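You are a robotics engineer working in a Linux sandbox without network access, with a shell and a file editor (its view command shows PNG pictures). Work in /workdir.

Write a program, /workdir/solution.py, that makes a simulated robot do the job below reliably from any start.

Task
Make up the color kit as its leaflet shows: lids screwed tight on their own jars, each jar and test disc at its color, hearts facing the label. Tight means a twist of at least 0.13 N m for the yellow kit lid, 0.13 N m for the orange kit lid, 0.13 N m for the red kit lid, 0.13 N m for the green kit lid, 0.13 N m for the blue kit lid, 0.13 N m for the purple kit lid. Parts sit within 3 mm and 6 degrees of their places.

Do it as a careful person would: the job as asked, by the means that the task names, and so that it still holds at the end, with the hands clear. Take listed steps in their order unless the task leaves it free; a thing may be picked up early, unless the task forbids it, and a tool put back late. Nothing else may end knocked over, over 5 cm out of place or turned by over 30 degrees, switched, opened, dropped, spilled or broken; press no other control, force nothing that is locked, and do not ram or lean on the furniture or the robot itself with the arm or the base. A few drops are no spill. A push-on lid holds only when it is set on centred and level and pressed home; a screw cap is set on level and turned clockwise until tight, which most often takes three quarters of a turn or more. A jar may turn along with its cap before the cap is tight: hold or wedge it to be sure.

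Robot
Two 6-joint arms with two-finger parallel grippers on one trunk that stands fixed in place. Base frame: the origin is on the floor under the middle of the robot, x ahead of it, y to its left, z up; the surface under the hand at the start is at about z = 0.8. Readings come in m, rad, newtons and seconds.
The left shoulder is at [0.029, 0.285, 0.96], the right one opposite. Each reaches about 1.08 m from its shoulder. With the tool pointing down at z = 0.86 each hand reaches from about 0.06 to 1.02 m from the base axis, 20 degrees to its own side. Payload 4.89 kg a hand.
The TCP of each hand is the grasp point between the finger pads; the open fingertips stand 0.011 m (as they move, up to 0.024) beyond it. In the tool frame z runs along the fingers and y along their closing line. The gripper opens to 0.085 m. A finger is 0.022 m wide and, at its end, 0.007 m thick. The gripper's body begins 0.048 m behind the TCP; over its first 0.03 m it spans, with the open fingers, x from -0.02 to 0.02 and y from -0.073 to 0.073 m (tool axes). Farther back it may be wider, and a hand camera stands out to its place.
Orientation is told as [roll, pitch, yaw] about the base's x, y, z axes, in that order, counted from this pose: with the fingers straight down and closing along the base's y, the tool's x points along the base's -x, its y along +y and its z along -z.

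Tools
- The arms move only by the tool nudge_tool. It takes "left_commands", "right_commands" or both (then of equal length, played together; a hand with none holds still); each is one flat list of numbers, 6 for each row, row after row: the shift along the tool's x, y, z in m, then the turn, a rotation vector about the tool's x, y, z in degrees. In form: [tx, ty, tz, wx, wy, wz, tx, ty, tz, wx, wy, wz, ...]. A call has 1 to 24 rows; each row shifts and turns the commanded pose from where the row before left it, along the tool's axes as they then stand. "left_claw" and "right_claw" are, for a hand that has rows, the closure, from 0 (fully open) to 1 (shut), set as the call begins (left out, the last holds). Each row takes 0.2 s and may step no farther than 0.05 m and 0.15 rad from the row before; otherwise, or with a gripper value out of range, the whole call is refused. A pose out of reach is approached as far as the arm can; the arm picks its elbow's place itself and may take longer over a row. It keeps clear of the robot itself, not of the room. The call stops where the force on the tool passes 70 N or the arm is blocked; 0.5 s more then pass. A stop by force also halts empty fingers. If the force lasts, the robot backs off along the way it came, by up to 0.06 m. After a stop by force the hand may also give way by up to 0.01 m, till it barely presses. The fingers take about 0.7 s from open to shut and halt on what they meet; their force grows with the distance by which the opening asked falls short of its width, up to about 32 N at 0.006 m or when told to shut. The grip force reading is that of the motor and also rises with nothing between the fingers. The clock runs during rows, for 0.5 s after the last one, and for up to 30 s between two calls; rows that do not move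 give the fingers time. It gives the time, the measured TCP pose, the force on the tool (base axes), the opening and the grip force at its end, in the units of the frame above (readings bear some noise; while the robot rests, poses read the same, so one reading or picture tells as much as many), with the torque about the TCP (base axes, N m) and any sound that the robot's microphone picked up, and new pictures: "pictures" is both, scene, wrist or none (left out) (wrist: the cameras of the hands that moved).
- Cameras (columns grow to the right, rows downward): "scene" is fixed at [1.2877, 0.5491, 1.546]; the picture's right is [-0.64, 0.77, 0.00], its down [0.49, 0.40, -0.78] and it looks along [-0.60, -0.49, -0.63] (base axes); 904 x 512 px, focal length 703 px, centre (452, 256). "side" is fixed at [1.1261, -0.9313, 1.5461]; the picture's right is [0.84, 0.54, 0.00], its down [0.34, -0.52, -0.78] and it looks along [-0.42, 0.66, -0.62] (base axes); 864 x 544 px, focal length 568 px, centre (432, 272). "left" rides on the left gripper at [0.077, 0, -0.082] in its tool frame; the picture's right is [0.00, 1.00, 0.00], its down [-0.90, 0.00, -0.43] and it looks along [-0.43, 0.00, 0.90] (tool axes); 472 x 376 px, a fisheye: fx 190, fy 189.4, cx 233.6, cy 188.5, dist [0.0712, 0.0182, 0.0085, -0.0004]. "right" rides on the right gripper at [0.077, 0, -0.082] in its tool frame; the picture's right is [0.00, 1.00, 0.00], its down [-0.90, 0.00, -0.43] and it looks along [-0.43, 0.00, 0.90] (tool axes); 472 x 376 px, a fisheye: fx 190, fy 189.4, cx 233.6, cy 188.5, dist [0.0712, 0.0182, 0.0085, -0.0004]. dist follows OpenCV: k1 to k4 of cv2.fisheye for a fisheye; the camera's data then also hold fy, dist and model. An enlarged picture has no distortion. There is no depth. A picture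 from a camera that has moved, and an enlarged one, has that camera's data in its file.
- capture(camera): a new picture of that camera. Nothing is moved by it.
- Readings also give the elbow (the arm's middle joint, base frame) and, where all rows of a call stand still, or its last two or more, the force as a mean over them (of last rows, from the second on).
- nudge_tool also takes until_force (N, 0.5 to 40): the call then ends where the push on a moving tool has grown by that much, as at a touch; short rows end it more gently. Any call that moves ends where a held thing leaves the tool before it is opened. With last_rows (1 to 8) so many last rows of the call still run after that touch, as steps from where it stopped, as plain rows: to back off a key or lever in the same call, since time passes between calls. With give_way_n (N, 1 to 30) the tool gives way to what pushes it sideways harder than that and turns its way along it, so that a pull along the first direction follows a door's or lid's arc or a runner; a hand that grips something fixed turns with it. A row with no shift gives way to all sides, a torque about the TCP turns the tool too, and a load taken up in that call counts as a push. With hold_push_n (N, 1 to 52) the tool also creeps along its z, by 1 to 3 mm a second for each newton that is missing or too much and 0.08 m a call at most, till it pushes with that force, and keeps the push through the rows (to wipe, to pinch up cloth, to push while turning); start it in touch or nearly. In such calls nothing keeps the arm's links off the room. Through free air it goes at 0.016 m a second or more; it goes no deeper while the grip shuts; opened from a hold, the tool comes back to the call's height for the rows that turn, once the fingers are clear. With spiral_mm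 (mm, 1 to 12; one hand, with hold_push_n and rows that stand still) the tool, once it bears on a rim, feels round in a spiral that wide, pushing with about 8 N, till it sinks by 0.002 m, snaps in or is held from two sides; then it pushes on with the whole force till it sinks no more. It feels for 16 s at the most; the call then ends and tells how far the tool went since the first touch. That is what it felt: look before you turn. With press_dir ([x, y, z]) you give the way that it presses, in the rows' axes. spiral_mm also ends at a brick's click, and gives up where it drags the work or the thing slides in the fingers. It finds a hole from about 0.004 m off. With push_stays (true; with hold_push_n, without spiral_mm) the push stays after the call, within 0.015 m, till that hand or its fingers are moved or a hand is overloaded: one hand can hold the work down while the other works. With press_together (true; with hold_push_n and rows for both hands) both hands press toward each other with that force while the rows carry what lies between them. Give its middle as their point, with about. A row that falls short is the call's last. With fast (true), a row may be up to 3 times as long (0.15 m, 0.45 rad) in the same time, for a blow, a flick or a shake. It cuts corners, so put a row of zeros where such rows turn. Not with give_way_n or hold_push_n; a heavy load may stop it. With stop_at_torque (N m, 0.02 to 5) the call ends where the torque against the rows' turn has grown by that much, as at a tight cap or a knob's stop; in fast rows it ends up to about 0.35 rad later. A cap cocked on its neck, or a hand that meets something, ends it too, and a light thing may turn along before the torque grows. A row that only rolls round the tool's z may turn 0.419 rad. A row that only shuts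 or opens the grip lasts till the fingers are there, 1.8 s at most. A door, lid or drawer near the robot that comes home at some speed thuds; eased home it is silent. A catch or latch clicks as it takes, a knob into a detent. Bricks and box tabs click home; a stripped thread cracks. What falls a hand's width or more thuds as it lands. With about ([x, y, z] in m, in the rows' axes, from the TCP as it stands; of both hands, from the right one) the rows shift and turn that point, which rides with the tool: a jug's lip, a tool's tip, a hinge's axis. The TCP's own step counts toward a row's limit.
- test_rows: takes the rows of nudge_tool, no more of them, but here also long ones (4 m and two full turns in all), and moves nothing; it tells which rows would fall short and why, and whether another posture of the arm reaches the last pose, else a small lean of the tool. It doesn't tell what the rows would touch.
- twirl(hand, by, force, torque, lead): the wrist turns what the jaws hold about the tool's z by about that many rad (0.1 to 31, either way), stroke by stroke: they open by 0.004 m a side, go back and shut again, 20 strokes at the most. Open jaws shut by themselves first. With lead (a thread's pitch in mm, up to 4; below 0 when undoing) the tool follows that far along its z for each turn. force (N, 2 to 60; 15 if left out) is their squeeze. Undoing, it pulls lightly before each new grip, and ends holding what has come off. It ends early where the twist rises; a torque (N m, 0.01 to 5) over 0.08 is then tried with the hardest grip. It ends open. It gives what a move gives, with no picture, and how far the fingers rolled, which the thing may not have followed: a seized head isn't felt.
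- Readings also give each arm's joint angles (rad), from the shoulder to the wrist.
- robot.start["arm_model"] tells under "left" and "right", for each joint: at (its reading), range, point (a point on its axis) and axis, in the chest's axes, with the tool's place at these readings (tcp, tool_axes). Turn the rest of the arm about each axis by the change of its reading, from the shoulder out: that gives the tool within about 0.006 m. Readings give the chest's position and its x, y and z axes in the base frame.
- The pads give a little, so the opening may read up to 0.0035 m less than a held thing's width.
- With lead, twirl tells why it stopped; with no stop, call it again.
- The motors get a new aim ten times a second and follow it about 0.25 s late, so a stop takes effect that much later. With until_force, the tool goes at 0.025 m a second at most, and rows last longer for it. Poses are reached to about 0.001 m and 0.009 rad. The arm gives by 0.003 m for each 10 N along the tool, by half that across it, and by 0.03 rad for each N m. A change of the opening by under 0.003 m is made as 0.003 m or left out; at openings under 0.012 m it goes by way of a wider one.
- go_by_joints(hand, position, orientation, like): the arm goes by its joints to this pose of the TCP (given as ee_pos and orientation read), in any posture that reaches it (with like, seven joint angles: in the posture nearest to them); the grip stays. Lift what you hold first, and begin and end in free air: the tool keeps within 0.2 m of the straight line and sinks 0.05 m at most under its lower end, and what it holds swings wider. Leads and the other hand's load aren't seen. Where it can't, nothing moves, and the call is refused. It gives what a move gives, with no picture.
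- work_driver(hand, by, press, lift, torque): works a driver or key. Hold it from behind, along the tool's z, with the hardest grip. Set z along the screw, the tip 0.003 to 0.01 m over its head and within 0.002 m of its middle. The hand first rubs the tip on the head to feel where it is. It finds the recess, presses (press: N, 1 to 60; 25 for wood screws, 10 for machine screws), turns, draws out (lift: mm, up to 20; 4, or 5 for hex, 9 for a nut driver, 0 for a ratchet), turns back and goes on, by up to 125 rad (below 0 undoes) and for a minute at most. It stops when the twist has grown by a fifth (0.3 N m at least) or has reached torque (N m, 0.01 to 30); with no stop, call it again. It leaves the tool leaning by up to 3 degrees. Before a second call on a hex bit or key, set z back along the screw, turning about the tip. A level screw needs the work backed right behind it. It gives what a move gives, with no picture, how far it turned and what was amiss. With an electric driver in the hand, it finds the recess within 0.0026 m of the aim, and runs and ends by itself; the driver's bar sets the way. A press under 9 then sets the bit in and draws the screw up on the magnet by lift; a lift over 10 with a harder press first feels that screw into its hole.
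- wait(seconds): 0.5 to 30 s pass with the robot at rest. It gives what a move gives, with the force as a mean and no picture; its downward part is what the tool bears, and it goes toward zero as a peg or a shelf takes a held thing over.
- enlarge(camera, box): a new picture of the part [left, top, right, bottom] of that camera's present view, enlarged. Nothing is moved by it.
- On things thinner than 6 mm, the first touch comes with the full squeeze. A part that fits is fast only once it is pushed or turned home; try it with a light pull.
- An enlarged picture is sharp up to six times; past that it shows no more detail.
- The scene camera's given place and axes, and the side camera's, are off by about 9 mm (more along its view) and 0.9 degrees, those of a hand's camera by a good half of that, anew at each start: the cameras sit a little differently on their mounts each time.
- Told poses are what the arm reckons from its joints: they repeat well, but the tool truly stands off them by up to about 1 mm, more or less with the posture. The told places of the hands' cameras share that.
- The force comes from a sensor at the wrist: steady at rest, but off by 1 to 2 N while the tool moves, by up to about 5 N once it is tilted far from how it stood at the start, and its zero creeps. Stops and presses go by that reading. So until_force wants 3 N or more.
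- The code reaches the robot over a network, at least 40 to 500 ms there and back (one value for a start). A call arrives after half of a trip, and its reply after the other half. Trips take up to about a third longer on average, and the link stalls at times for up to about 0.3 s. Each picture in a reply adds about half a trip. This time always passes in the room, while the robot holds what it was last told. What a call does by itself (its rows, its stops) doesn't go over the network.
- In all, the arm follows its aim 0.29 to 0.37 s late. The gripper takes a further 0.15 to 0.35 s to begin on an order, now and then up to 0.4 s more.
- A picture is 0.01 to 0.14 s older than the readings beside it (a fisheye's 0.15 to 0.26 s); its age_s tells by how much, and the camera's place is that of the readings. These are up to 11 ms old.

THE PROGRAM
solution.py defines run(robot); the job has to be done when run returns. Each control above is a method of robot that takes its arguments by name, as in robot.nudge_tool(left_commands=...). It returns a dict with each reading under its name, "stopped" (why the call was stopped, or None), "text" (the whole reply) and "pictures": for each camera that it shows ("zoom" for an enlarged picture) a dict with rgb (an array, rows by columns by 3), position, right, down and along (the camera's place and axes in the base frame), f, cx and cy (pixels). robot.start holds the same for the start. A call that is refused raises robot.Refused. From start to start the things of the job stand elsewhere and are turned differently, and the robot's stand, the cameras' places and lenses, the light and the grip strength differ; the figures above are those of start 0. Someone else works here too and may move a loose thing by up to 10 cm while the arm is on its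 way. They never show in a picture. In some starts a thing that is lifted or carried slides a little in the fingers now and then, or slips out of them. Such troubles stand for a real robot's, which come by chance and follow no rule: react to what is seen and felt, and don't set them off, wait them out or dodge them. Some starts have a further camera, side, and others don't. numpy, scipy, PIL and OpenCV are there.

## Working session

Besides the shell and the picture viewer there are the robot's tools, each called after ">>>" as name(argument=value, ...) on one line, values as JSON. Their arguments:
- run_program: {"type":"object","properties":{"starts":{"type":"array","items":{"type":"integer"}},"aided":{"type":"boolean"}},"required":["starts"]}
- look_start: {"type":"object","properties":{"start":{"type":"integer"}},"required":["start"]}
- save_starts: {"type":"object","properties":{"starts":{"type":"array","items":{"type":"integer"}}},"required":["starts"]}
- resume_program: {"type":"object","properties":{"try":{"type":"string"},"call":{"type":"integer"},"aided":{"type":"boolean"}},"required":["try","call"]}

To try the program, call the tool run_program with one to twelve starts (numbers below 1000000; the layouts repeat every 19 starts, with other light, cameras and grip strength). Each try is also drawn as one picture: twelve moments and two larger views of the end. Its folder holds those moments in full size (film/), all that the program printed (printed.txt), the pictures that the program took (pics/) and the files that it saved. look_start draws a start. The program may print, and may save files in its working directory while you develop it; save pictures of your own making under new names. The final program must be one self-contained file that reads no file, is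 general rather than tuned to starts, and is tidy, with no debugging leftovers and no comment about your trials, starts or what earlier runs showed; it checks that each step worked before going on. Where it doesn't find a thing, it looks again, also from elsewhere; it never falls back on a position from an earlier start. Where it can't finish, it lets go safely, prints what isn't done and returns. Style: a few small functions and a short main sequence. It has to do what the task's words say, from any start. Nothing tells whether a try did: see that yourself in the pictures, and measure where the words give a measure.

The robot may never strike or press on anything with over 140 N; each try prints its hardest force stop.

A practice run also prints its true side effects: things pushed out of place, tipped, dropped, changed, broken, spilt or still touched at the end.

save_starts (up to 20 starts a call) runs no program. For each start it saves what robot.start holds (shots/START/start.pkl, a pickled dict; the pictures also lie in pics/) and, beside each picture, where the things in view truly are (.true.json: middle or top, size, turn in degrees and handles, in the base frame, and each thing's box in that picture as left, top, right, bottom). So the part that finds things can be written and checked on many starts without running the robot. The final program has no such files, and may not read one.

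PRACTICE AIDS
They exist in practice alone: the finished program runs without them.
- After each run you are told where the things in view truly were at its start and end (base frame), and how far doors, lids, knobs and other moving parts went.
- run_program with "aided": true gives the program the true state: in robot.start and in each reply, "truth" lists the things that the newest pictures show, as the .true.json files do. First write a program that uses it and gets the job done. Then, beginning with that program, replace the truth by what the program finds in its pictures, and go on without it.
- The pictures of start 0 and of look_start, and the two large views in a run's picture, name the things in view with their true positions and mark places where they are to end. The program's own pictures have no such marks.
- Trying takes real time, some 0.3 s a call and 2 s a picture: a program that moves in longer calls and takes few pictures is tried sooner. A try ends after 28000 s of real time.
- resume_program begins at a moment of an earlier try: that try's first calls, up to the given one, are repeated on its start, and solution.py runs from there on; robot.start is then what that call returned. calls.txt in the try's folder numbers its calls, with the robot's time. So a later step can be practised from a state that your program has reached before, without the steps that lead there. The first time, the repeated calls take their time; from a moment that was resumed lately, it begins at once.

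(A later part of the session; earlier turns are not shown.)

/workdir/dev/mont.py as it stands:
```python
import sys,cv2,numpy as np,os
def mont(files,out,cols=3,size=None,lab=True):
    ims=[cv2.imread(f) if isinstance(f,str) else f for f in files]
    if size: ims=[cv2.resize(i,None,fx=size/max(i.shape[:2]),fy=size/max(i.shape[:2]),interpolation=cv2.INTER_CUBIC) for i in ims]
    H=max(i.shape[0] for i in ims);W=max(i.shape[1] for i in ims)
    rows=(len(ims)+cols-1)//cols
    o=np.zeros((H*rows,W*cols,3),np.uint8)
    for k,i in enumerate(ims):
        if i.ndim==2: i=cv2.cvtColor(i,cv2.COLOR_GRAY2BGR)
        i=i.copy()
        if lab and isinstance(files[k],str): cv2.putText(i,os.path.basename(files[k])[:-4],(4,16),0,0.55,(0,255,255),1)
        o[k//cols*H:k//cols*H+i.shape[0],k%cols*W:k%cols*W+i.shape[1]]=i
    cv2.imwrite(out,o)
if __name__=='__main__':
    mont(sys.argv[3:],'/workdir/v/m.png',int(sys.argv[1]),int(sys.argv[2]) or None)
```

```bash
cd /workdir; cat dev/e2.py; cat dev/e1.py | head -80; ls runs; cat dev/f5.py | head -80
```

```text
def rough(view,rack):
    pts=level_grid(rack.centre,(0.25,0.55),0.001); rgb=view.sample(pts); out=[]
    sat=cv2.cvtColor(rgb,cv2.COLOR_RGB2HSV)[...,1]
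    for c in POCKETS:
        m=color_mask(rgb,c)&(rack.distance(pts)>0.002)
        m=cv2.morphologyEx(m.astype(np.uint8),cv2.MORPH_CLOSE,cv2.getStructuringElement(cv2.MORPH_ELLIPSE,(19,19)))
        for p in blobs(m,pts,500,1500): out.append((c,p))
    return out
def run(robot):
    rd=dict(robot.start); arms={s:Arm(robot,s,rd) for s in('left','right')}
    L,R=arms['left'],arms['right']
    rack=spot_rack(View(robot.start['pictures']['left'],L.gains,L.mount),0.821)
    th={t['name']:t for t in robot.start['truth']}
    def park(a): a.move(pose([*a.place[:2],1.11],a.yaw),pose([0.48,rack.centre[1]+a.sign*0.36,1.11]),opening=0.085)
    park(R)
    for a in (L,R):
        s=a.side[0]
        mid=rack.point(-0.033,0.028); views=[]
        a.move(pose([*mid[:2],1.08]))
        for k,(yaw,z) in enumerate([(0,1.02),(90,0.90),(0,0.90),(-90,0.90),(-45,0.88),(45,0.94)]):
            y=np.radians(yaw); a.move(pose(np.r_[(mid+0.047*heading(y))[:2],z],y),settle=1)
            views.append(keep(f'{s}cal{k}',a,a.zoom([rack.label(c) for c in POCKETS],0.035)))
        a.mount,rack,rms=fit_mount(views[:4],rack); print(s,a.mount.round(4),rack.centre,np.degrees(rack.yaw),rms,th['color kit rack'])
        a.move(pose(rack.point(0.017,-0.064,0.04),rack.yaw),opening=0.0); a.feel(pose(rack.point(0.017,-0.064,0.01),rack.yaw),4); show(a,'touch')
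        a.move(pose(rack.point(0.017,-0.064,0.1),rack.yaw),pose(rack.centre+[0.085,0.26 if a is L else -0.18,0.23]),opening=0.085,settle=1)
        v=keep(f'{s}survey',a,a.look()); show(a,'survey')
        bl=rough(v,rack)
        print([(c,p.round(3).tolist()) for c,p in bl])
        a.move(pose([*a.place[:2],0.95]),opening=0.055)
        def closeup(name,p,yaw=0,z=0.895,off=(0,0,0)):
            a.move(pose(np.r_[p[:2],z]+off,yaw),settle=1); keep(name,a,a.zoom(p,0.04))
        for k,(c,p) in enumerate(bl):
            d=p-rack.centre
            if a is L and d[1]>0.1 and abs(d[0])<0.16 or a is R and -0.32<d[1]<-0.1 and d[0]<-0.03:
                closeup(f'{s}thing{k}_{c}',p)
        if a is R:
            for c in POCKETS:
                p=np.array(th[c+' test disc']['centre']); closeup(f'disc_{c}',p,z=0.915,off=(-0.02,0,0))
            p=np.array(th['graphite block']['centre']); closeup('block',p,-np.pi/2,0.93,(0,0.05,0))
            p=np.array(th['green kit bottle']['centre']); closeup('bottle',p,-np.pi/2,0.95,(0,0.06,0))
            keep('leaf0',a,a.look())
            p=np.array(th['green test disc']['centre'])+[0.115,0.005,0]; closeup('decoy',p,-np.pi/2,0.95,(0,0.06,0))
            keep('leaf1',a,a.look())
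            a.move(pose(rack.centre+[-0.12,-0.2,0.2],-np.pi/2),settle=1); keep('leaf2',a,a.look())
            a.move(pose(rack.centre+[0.05,-0.2,0.36],-np.pi/2),settle=1); keep('leaf3',a,a.look())
        else: park(a)
        show(a,'done')
def run(robot):
    b=B(robot)
    T=b.truth
    h='right'
    def tr(n):
        b.cap(h,n); print([(t['centre'],t['yaw']) for t in (T('yellow kit jar'),T('yellow kit lid'),T('color kit rack'))])
    b.nudge(h,[[0,0,-0.005,0,0,0],[0]*6],claw=1-0.047/0.085)
    b.nudge(h,[[0,0,-0.015,0,0,0]]+[[0,0,0,0,0,-23]]*13); show(b,h,'back')
    b.grip(h,0.024); show(b,h,'grip')
    b.nudge(h,[[0,0,0.004,0,0,0]]*4,until_force=5); show(b,h,'touch')
    b.zoom(h,[164,150,304,290],'l2')
    r=b.nudge(h,[[0,0,0,0,0,20]]*14,hold_push_n=30,stop_at_torque=0.1); show(b,h,'turn')
    tr('a1')
    b.nudge(h,[[0,0,-0.018,0,0,0]]+[[0]*6]+[[0,0,0,0,0,-23]]*6); show(b,h,'back')
    b.nudge(h,[[0,0,0.004,0,0,0]]*4,until_force=5); show(b,h,'touch')
    r=b.nudge(h,[[0,0,0,0,0,0]]*2,hold_push_n=45); show(b,h,'press')
    for i in range(6):
        r=b.nudge(h,[[0,0,0,0,0,4]]*3,hold_push_n=45,stop_at_torque=0.3); show(b,h,'turn')
        tr('a2')
002_start3
003_start0
004_start0
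005_start2
006_start2
007_start2
008_start2
009_start2
010_start2
011_start0
011_start10
011_start15
011_start6
from f1 import *
np.set_printoptions(suppress=True)
def mask(rgb,color):
    if color=='dark': return rgb.max(-1)<0.35
    if color=='white': return (rgb.min(-1)>0.4)&(rgb.min(-1)>0.8*rgb.max(-1))
    return color_mask(rgb,color)
def fit(view,parts,centre,axes,spread,seed=0,n=300,g=(0.0025,0.0004,0.0003)):
    imgs={c:cv2.GaussianBlur(np.dstack([view.rgb,mask(view.rgb,c).astype(np.float32)]),(0,0),0.8) for c in parts}
    ppm=view.data['f']/((centre-view.origin)@view.axes[:,2])
    def pts(x,o,gap):
        return view.project((centre+x[:,:3])[:,None]+(o[:,:3]+gap*o[:,3:])@(axes@turn(x[:,3:6])).transpose(0,2,1))
    def f(x,gap,fine):
        out=[]
        for c,o in parts.items():
            uv=pts(x,o,0); nn=pts(x,o,1e-4)-uv; nn*=gap*ppm/np.linalg.norm(nn,axis=-1,keepdims=True)
            i,o=(cv2.remap(imgs[c],(uv+s*nn).astype(np.float32),None,cv2.INTER_LINEAR) for s in(-1,1))
            ref=i[...,:3].mean(1,keepdims=True)
            a,b=np.linalg.norm(i[...,:3]-ref,axis=-1),np.linalg.norm(o[...,:3]-ref,axis=-1)
            out.append(np.linalg.norm(i[...,:3]-o[...,:3],axis=-1)**0.5 if fine else (b-a)/(b+a+0.08)*i[...,3])
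        return np.hstack(out).mean(1)
    rng=np.random.default_rng(seed); mean=np.zeros(6); cov=np.diag(np.square(spread))
    for k,gap in enumerate(np.r_[np.geomspace(g[0],g[1],28),[g[2]]*14]):
        x=rng.multivariate_normal(mean,cov,n)
        best=x[np.argsort(-f(x,gap,k>=28))[:n//8]]; d=best-mean
        cov=0.5*cov+0.5*d.T@d/len(d); mean=best.mean(0)
        if k==27: cov*=9
    return mean,f(mean[None],0.0006,False)[0],np.concatenate([centre+mean[:3]+o[:,:3]@(axes@turn(mean[3:])).T for o in parts.values()])
def disc(r,first=-10):
    a=arc(r,0,first,180-first,n=40); o=a[:,[2,0,1,5,3,4]]; o[:,0]=0.001; return o
def sides(r,z0,z1,n): return np.concatenate([line((0,s*r,z0),(0,s*r,z1),(0,s,0),n) for s in(-1,1)])
def band(r,z,a0,a1,out):
    a=arc(r,z,a0,a1); a[:,3:]=(0,0,out); return a
def block(w,l): return np.concatenate([line((s*w,-0.033,0.006),(s*w,0.033,0.006),(s,0,0),14) for s in(-1,1)]+[line((-0.0045,s*l,0.006),(0.0045,s*l,0.006),(0,s,0),8) for s in(-1,1)])
BOT={'green':np.r_[sides(0.0138,-0.025,0.006,12),band(0.0125,-0.0283,-55,55,-1),band(0.0119,0.0155,-50,50,1)],'white':np.r_[sides(0.012,0.017,0.026,6),band(0.0112,0.0283,120,240,1)]}
BOTL={'green':BOT['green'],'white':BOT['white'][:12]}
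JAR=np.r_[arc(0.0158,0.0022,112,248),arc(0.0163,0.014,-60,60)]
ims=[]
def rep(x,d,sc): return f'{((x[:3]+d)*1000).round(1)} {np.degrees(x[3:]).round(1)} {sc:.2f}'
if __name__=='__main__':
 Z=[];T=[];S=[]
 for f,v,c,t in jars():
    c0=np.array(t['centre']); d=np.random.default_rng(1).normal(0,0.003,3)*[1,1,0.3]
    x,s,p=fit(v,{c:JAR},c0+d,facing(UP,v.origin-c0),[0.004,0.004,0.001,0.15,0.15,0.01]); Z.append((x[2]+d[2])*1000);T.append(np.degrees(x[4])+t['tilt']);S.append(s)
 print(np.round(Z,1),np.round(T,1),np.round(S,2),sep='\n')
 for s in (6,10):
  for c in POCKETS:
    v=load(f'runs/011_start{s}/disc_{c}.pkl'); t=truth(v,c+' test disc'); c0=np.array(t['centre']); R=facing(UP,heading(np.radians(t['yaw']-90)))
    out=[]
    for seed in range(3):
        d=np.random.default_rng(seed).normal(0,0.003,3)*[1,1,.3]
        x,sc,p=fit(v,{c:disc(0.016)},c0+d,R,[0.004,0.004,0.001,0.001,0.04,0.1],seed); out.append(rep(x,d,sc))
    print(s,'%-7s'%c,' | '.join(out)); 
  v=load(f'runs/011_start{s}/block.pkl'); t=truth(v,'graphite block'); c0=np.array(t['centre']); R=facing(UP,heading(np.radians(t['yaw'])))
  for w,l in ((0.006,0.035),(0.0058,0.0347)):
    x,sc,p=fit(v,{'dark':block(w,l)},c0+d,R,[0.004,0.004,0.001,0.02,0.02,0.1],seed); print('block',w,l,rep(x,d,sc))
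  for n in ('bottle','decoy'):
    v=load(f'runs/011_start{s}/{n}.pkl'); t=truth(v,'green kit bottle'); c0=np.array(t['centre'])
    if n=='decoy': c0=np.array(truth(v,'green test disc')['centre'])+[0.103,0.005,0.005]
    for axis in (UP,heading(0.1),-heading(0.1))[:1 if s==6 or n=='decoy' else 3]:
      for seed in range(2):
        d=np.random.default_rng(seed).normal(0,0.003,3)*[1,1,.3]
        x,sc,p=fit(v,BOT,c0+d,facing(axis,v.origin-c0),[0.005,0.005,0.002,0.15,0.15,0.01],seed); print(n,axis.round(),rep(x,d,sc))
      ims.append(draw(v,p))
 mont(ims,'v/m.png',6,320)
```

View /workdir/start0/pics/000_scene.png

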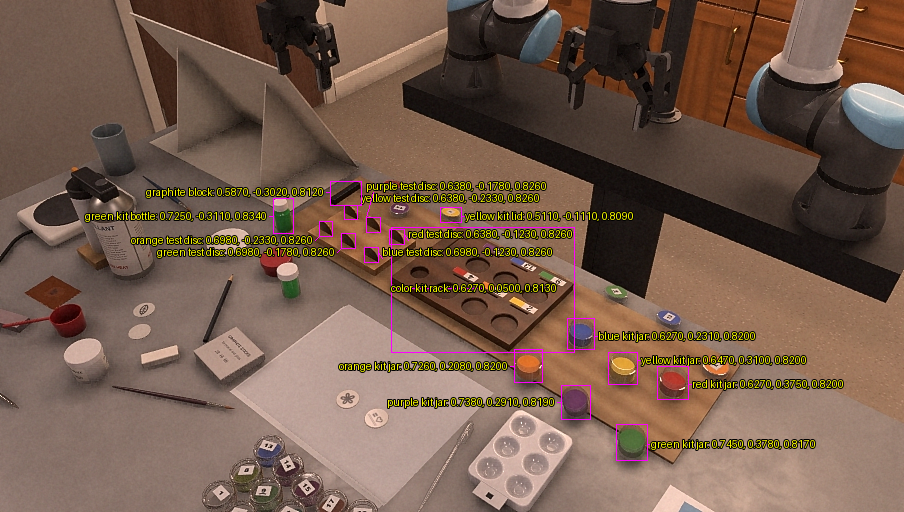

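```bash
cd /workdir; cat solution.py | tail -90
```

```text
                rows.append(np.r_[axes.T @ change[:3] / count, Rotation.from_matrix(axes.T @ ahead).as_rotvec(True)])
                axes = ahead
        return rows

    def move(self, *poses, opening=None, settle=0):
        rows = self.rows_through(poses, 0.045, 0.3) + [np.zeros(6)] * settle
        return self.play(rows, opening, fast=bool(np.linalg.norm(np.array(rows)[:, 3:], axis=1).max() > 8.5))

    def feel(self, pose, force, step=0.004):
        return self.play(self.rows_through([pose], step, 0.1), until_force=force)

    def look(self):
        return View(self.call('capture', camera=self.side)['pictures'][self.side], self.gains, self.mount)

    def zoom(self, points, margin=0.0):
        """An enlarged picture that holds these points and a margin round them."""
        lens = dict(self.robot.start['pictures'][self.side])
        start = Rotation.from_euler('xyz', self.robot.start[f'{self.side}_orientation']).as_matrix() @ TOOL_DOWN
        ride = self.axes @ start.T
        lens.update({k: ride @ lens[k] for k in ('right', 'down', 'along')},
                    position=self.place + self.axes @ CAMERA_IN_TOOL)
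        points = np.reshape(points, (-1, 3))
        uv = View(lens, self.gains, self.mount).project(points)
        pad = margin * lens['f'] / np.linalg.norm(points.mean(0) - lens['position'])
        size = np.array(lens['rgb'].shape[1::-1])
        box = np.r_[np.clip(uv.min(0) - pad, 0, size - 40), np.clip(uv.max(0) + pad, 40, size)]
        reply = self.call('enlarge', camera=self.side, box=box.round().astype(int).tolist())
        return View(reply['pictures']['zoom'], self.gains, self.mount)


def pose(place, yaw=0.0, lean=(0.0, 0.0, 0.0)):
    return np.r_[place, yaw, lean]

import time, pickle
T0=time.time()
def keep(name,arm,view):
    cv2.imwrite(name+'.png',view.data['rgb'][:,:,::-1])
    pickle.dump(dict(pic=view.data,gains=arm.gains,mount=arm.mount,side=arm.side,readings={k:v for k,v in arm.readings.items() if k not in('pictures','arm_model')}),open(name+'.pkl','wb'))
    return view
def truth(arm,name): return [t for t in arm.readings['truth'] if t['name']==name][0]
def show(arm,tag):
    l=arm.readings;h=arm.side
    print(tag,'rt%.0f'%(time.time()-T0),l['clock'],l[h+'_ee_pos'],l[h+'_orientation'],'F',l[h+'_force'],'T',l[h+'_torque'],'w',l[h+'_gripper_width'],'|',(l['stopped'] or '')[:90],[x[:150] for x in l['text'].split('\n') if not x.startswith(('left_','right_','left j','right j','chest','clock','stopped'))])
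def rough(view,rack):
    pts=level_grid(rack.centre,(0.25,0.55),0.001); rgb=view.sample(pts); out=[]
    sat=cv2.cvtColor(rgb,cv2.COLOR_RGB2HSV)[...,1]
    for c in POCKETS:
        m=color_mask(rgb,c)&(rack.distance(pts)>0.002)
        m=cv2.morphologyEx(m.astype(np.uint8),cv2.MORPH_CLOSE,cv2.getStructuringElement(cv2.MORPH_ELLIPSE,(19,19)))
        for p in blobs(m,pts,500,1500): out.append((c,p))
    return out
def run(robot):
    rd=dict(robot.start); arms={s:Arm(robot,s,rd) for s in('left','right')}
    L,R=arms['left'],arms['right']
    rack=spot_rack(View(robot.start['pictures']['left'],L.gains,L.mount),0.821)
    th={t['name']:t for t in robot.start['truth']}
    def park(a): a.move(pose([*a.place[:2],1.11],a.yaw),pose([0.48,rack.centre[1]+a.sign*0.36,1.11]),opening=0.085)
    park(R)
    for a in (L,R):
        s=a.side[0]
        mid=rack.point(-0.033,0.028); views=[]
        a.move(pose([*mid[:2],1.08]))
        for k,(yaw,z) in enumerate([(0,1.02),(90,0.90),(0,0.90),(-90,0.90),(-45,0.88),(45,0.94)]):
            y=np.radians(yaw); a.move(pose(np.r_[(mid+0.047*heading(y))[:2],z],y),settle=1)
            views.append(keep(f'{s}cal{k}',a,a.zoom([rack.label(c) for c in POCKETS],0.035)))
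        a.mount,rack,rms=fit_mount(views[:4],rack); print(s,a.mount.round(4),rack.centre,np.degrees(rack.yaw),rms,th['color kit rack'])
        a.move(pose(rack.point(0.017,-0.064,0.04),rack.yaw),opening=0.0); a.feel(pose(rack.point(0.017,-0.064,0.01),rack.yaw),4); show(a,'touch')
        a.move(pose(rack.point(0.017,-0.064,0.1),rack.yaw),pose(rack.centre+[0.085,0.26 if a is L else -0.18,0.23]),opening=0.085,settle=1)
        v=keep(f'{s}survey',a,a.look()); show(a,'survey')
        bl=rough(v,rack)
        print([(c,p.round(3).tolist()) for c,p in bl])
        a.move(pose([*a.place[:2],0.95]),opening=0.055)
        def closeup(name,p,yaw=0,z=0.895,off=(0,0,0)):
            a.move(pose(np.r_[p[:2],z]+off,yaw),settle=1); keep(name,a,a.zoom(p,0.04))
        for k,(c,p) in enumerate(bl):
            d=p-rack.centre
            if a is L and d[1]>0.1 and abs(d[0])<0.16 or a is R and -0.32<d[1]<-0.1 and d[0]<-0.03:
                closeup(f'{s}thing{k}_{c}',p)
        if a is R:
            for c in POCKETS:
                p=np.array(th[c+' test disc']['centre']); closeup(f'disc_{c}',p,z=0.915,off=(-0.02,0,0))
            p=np.array(th['graphite block']['centre']); closeup('block',p,-np.pi/2,0.93,(0,0.05,0))
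            p=np.array(th['green kit bottle']['centre']); closeup('bottle',p,-np.pi/2,0.95,(0,0.06,0))
            keep('leaf0',a,a.look())
            p=np.array(th['green test disc']['centre'])+[0.115,0.005,0]; closeup('decoy',p,-np.pi/2,0.95,(0,0.06,0))
            keep('leaf1',a,a.look())
            a.move(pose(rack.centre+[-0.12,-0.2,0.2],-np.pi/2),settle=1); keep('leaf2',a,a.look())
            a.move(pose(rack.centre+[0.05,-0.2,0.36],-np.pi/2),settle=1); keep('leaf3',a,a.look())
        else: park(a)
        show(a,'done')
```

```bash
cd /workdir; ls runs/011_start6 | tr '\n' ' '; python3 dev/mont.py 4 472 runs/011_start{0,6,10,15}/lsurvey.png runs/011_start{0,6,10}/rsurvey.png runs/011_start6/leaf2.png
```

```text
block.pkl block.png bottle.pkl bottle.png calls.txt decoy.pkl decoy.png disc_blue.pkl disc_blue.png disc_green.pkl disc_green.png disc_orange.pkl disc_orange.png disc_purple.pkl disc_purple.png disc_red.pkl disc_red.png disc_yellow.pkl disc_yellow.png film film.png lcal0.pkl lcal0.png lcal1.pkl lcal1.png lcal2.pkl lcal2.png lcal3.pkl lcal3.png lcal4.pkl lcal4.png lcal5.pkl lcal5.png leaf0.pkl leaf0.png leaf1.pkl leaf1.png leaf2.pkl leaf2.png leaf3.pkl leaf3.png lsurvey.pkl lsurvey.png lthing0_purple.pkl lthing0_purple.png lthing1_blue.pkl lthing1_blue.png lthing2_blue.pkl lthing2_blue.png lthing3_green.pkl lthing3_green.png lthing4_green.pkl lthing4_green.png lthing6_red.pkl lthing6_red.png lthing7_orange.pkl lthing7_orange.png lthing8_orange.pkl lthing8_orange.png lthing9_yellow.pkl lthing9_yellow.png pics printed.txt rcal0.pkl rcal0.png rcal1.pkl rcal1.png rcal2.pkl rcal2.png rcal3.pkl rcal3.png rcal4.pkl rcal4.png rcal5.pkl rcal5.png rsurvey.pkl rsurvey.png rthing0_purple.pkl rthing0_purple.png rthing10_yellow.pkl rthing10_yellow.png rthing7_red.pkl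 rthing7_red.png solution.py [ WARN:0@0.019] global loadsave.cpp:275 findDecoder imread_('runs/011_start15/lsurvey.png'): can't open/read file: check file path/integrity
[ WARN:0@0.019] global loadsave.cpp:275 findDecoder imread_('runs/011_start0/rsurvey.png'): can't open/read file: check file path/integrity
Traceback (most recent call last):
  File "/workdir/dev/mont.py", line 15, in <module>
    mont(sys.argv[3:],'/workdir/v/m.png',int(sys.argv[1]),int(sys.argv[2]) or None)
    ~~~~^^^^^^^^^^^^^^^^^^^^^^^^^^^^^^^^^^^^^^^^^^^^^^^^^^^^^^^^^^^^^^^^^^^^^^^^^^^
  File "/workdir/dev/mont.py", line 4, in mont
    if size: ims=[cv2.resize(i,None,fx=size/max(i.shape[:2]),fy=size/max(i.shape[:2]),interpolation=cv2.INTER_CUBIC) for i in ims]
                                                ^^^^^^^
AttributeError: 'NoneType' object has no attribute 'shape'
```

View /workdir/v/m.png

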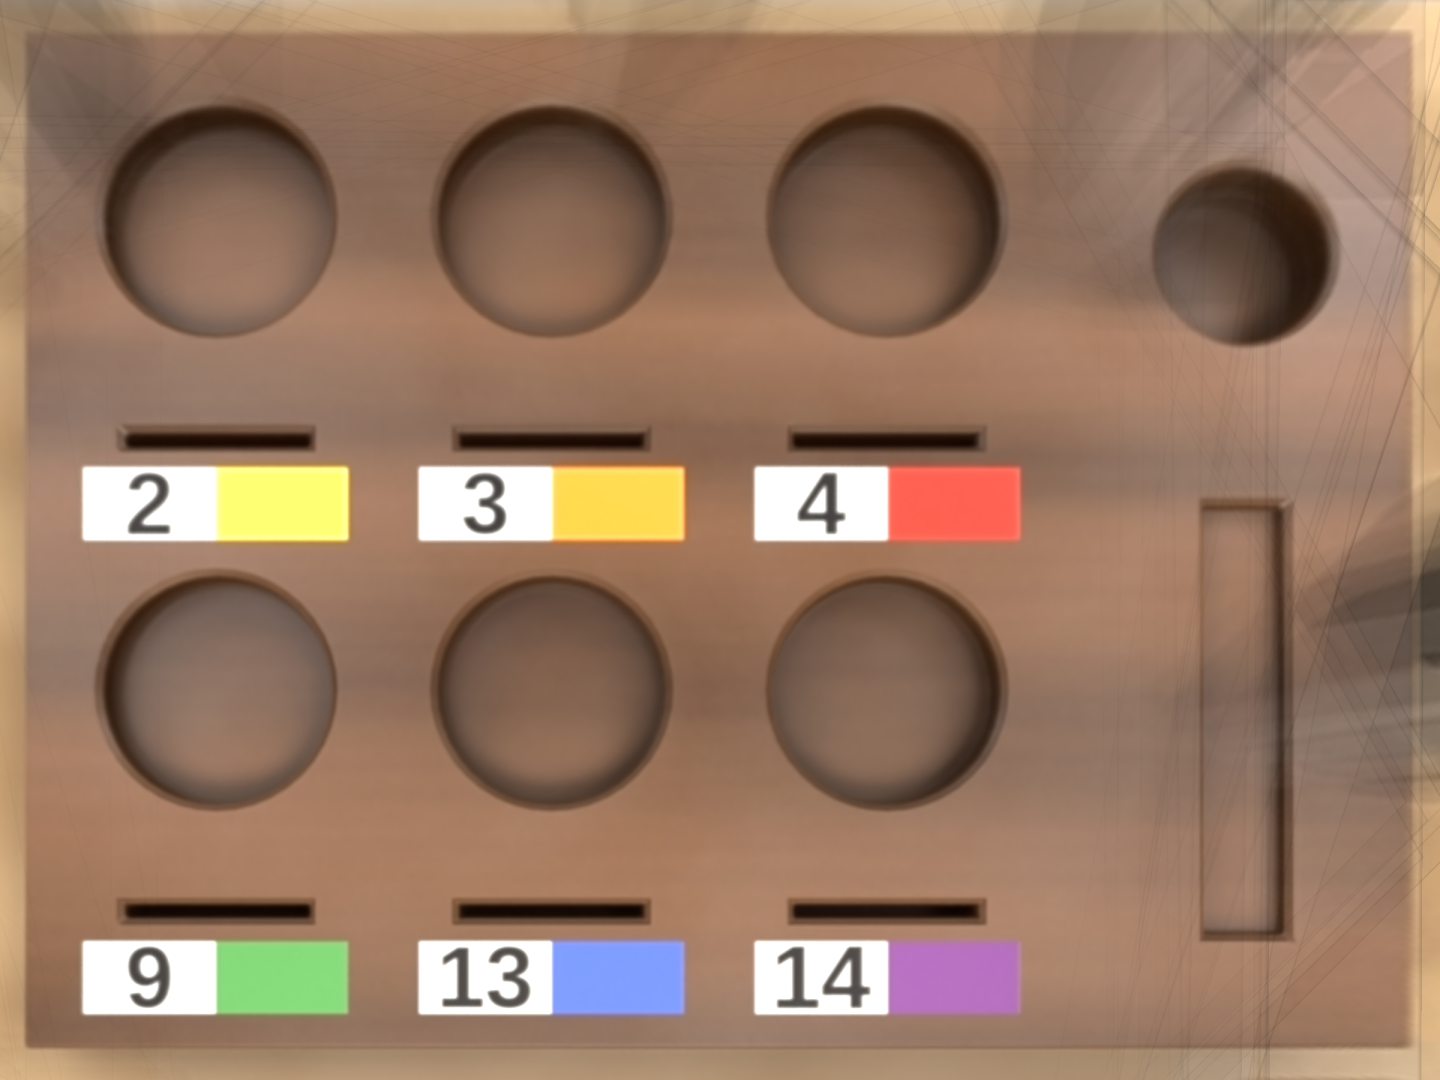

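```bash
cd /workdir; ls runs/011_start*/*survey.png; python3 dev/mont.py 3 472 $(ls runs/011_start*/*survey.png) runs/011_start6/leaf{2,3}.png  runs/011_start6/{disc_red,bottle}.png
```

```text
runs/011_start0/lsurvey.png
runs/011_start10/lsurvey.png
runs/011_start10/rsurvey.png
runs/011_start6/lsurvey.png
runs/011_start6/rsurvey.png
```

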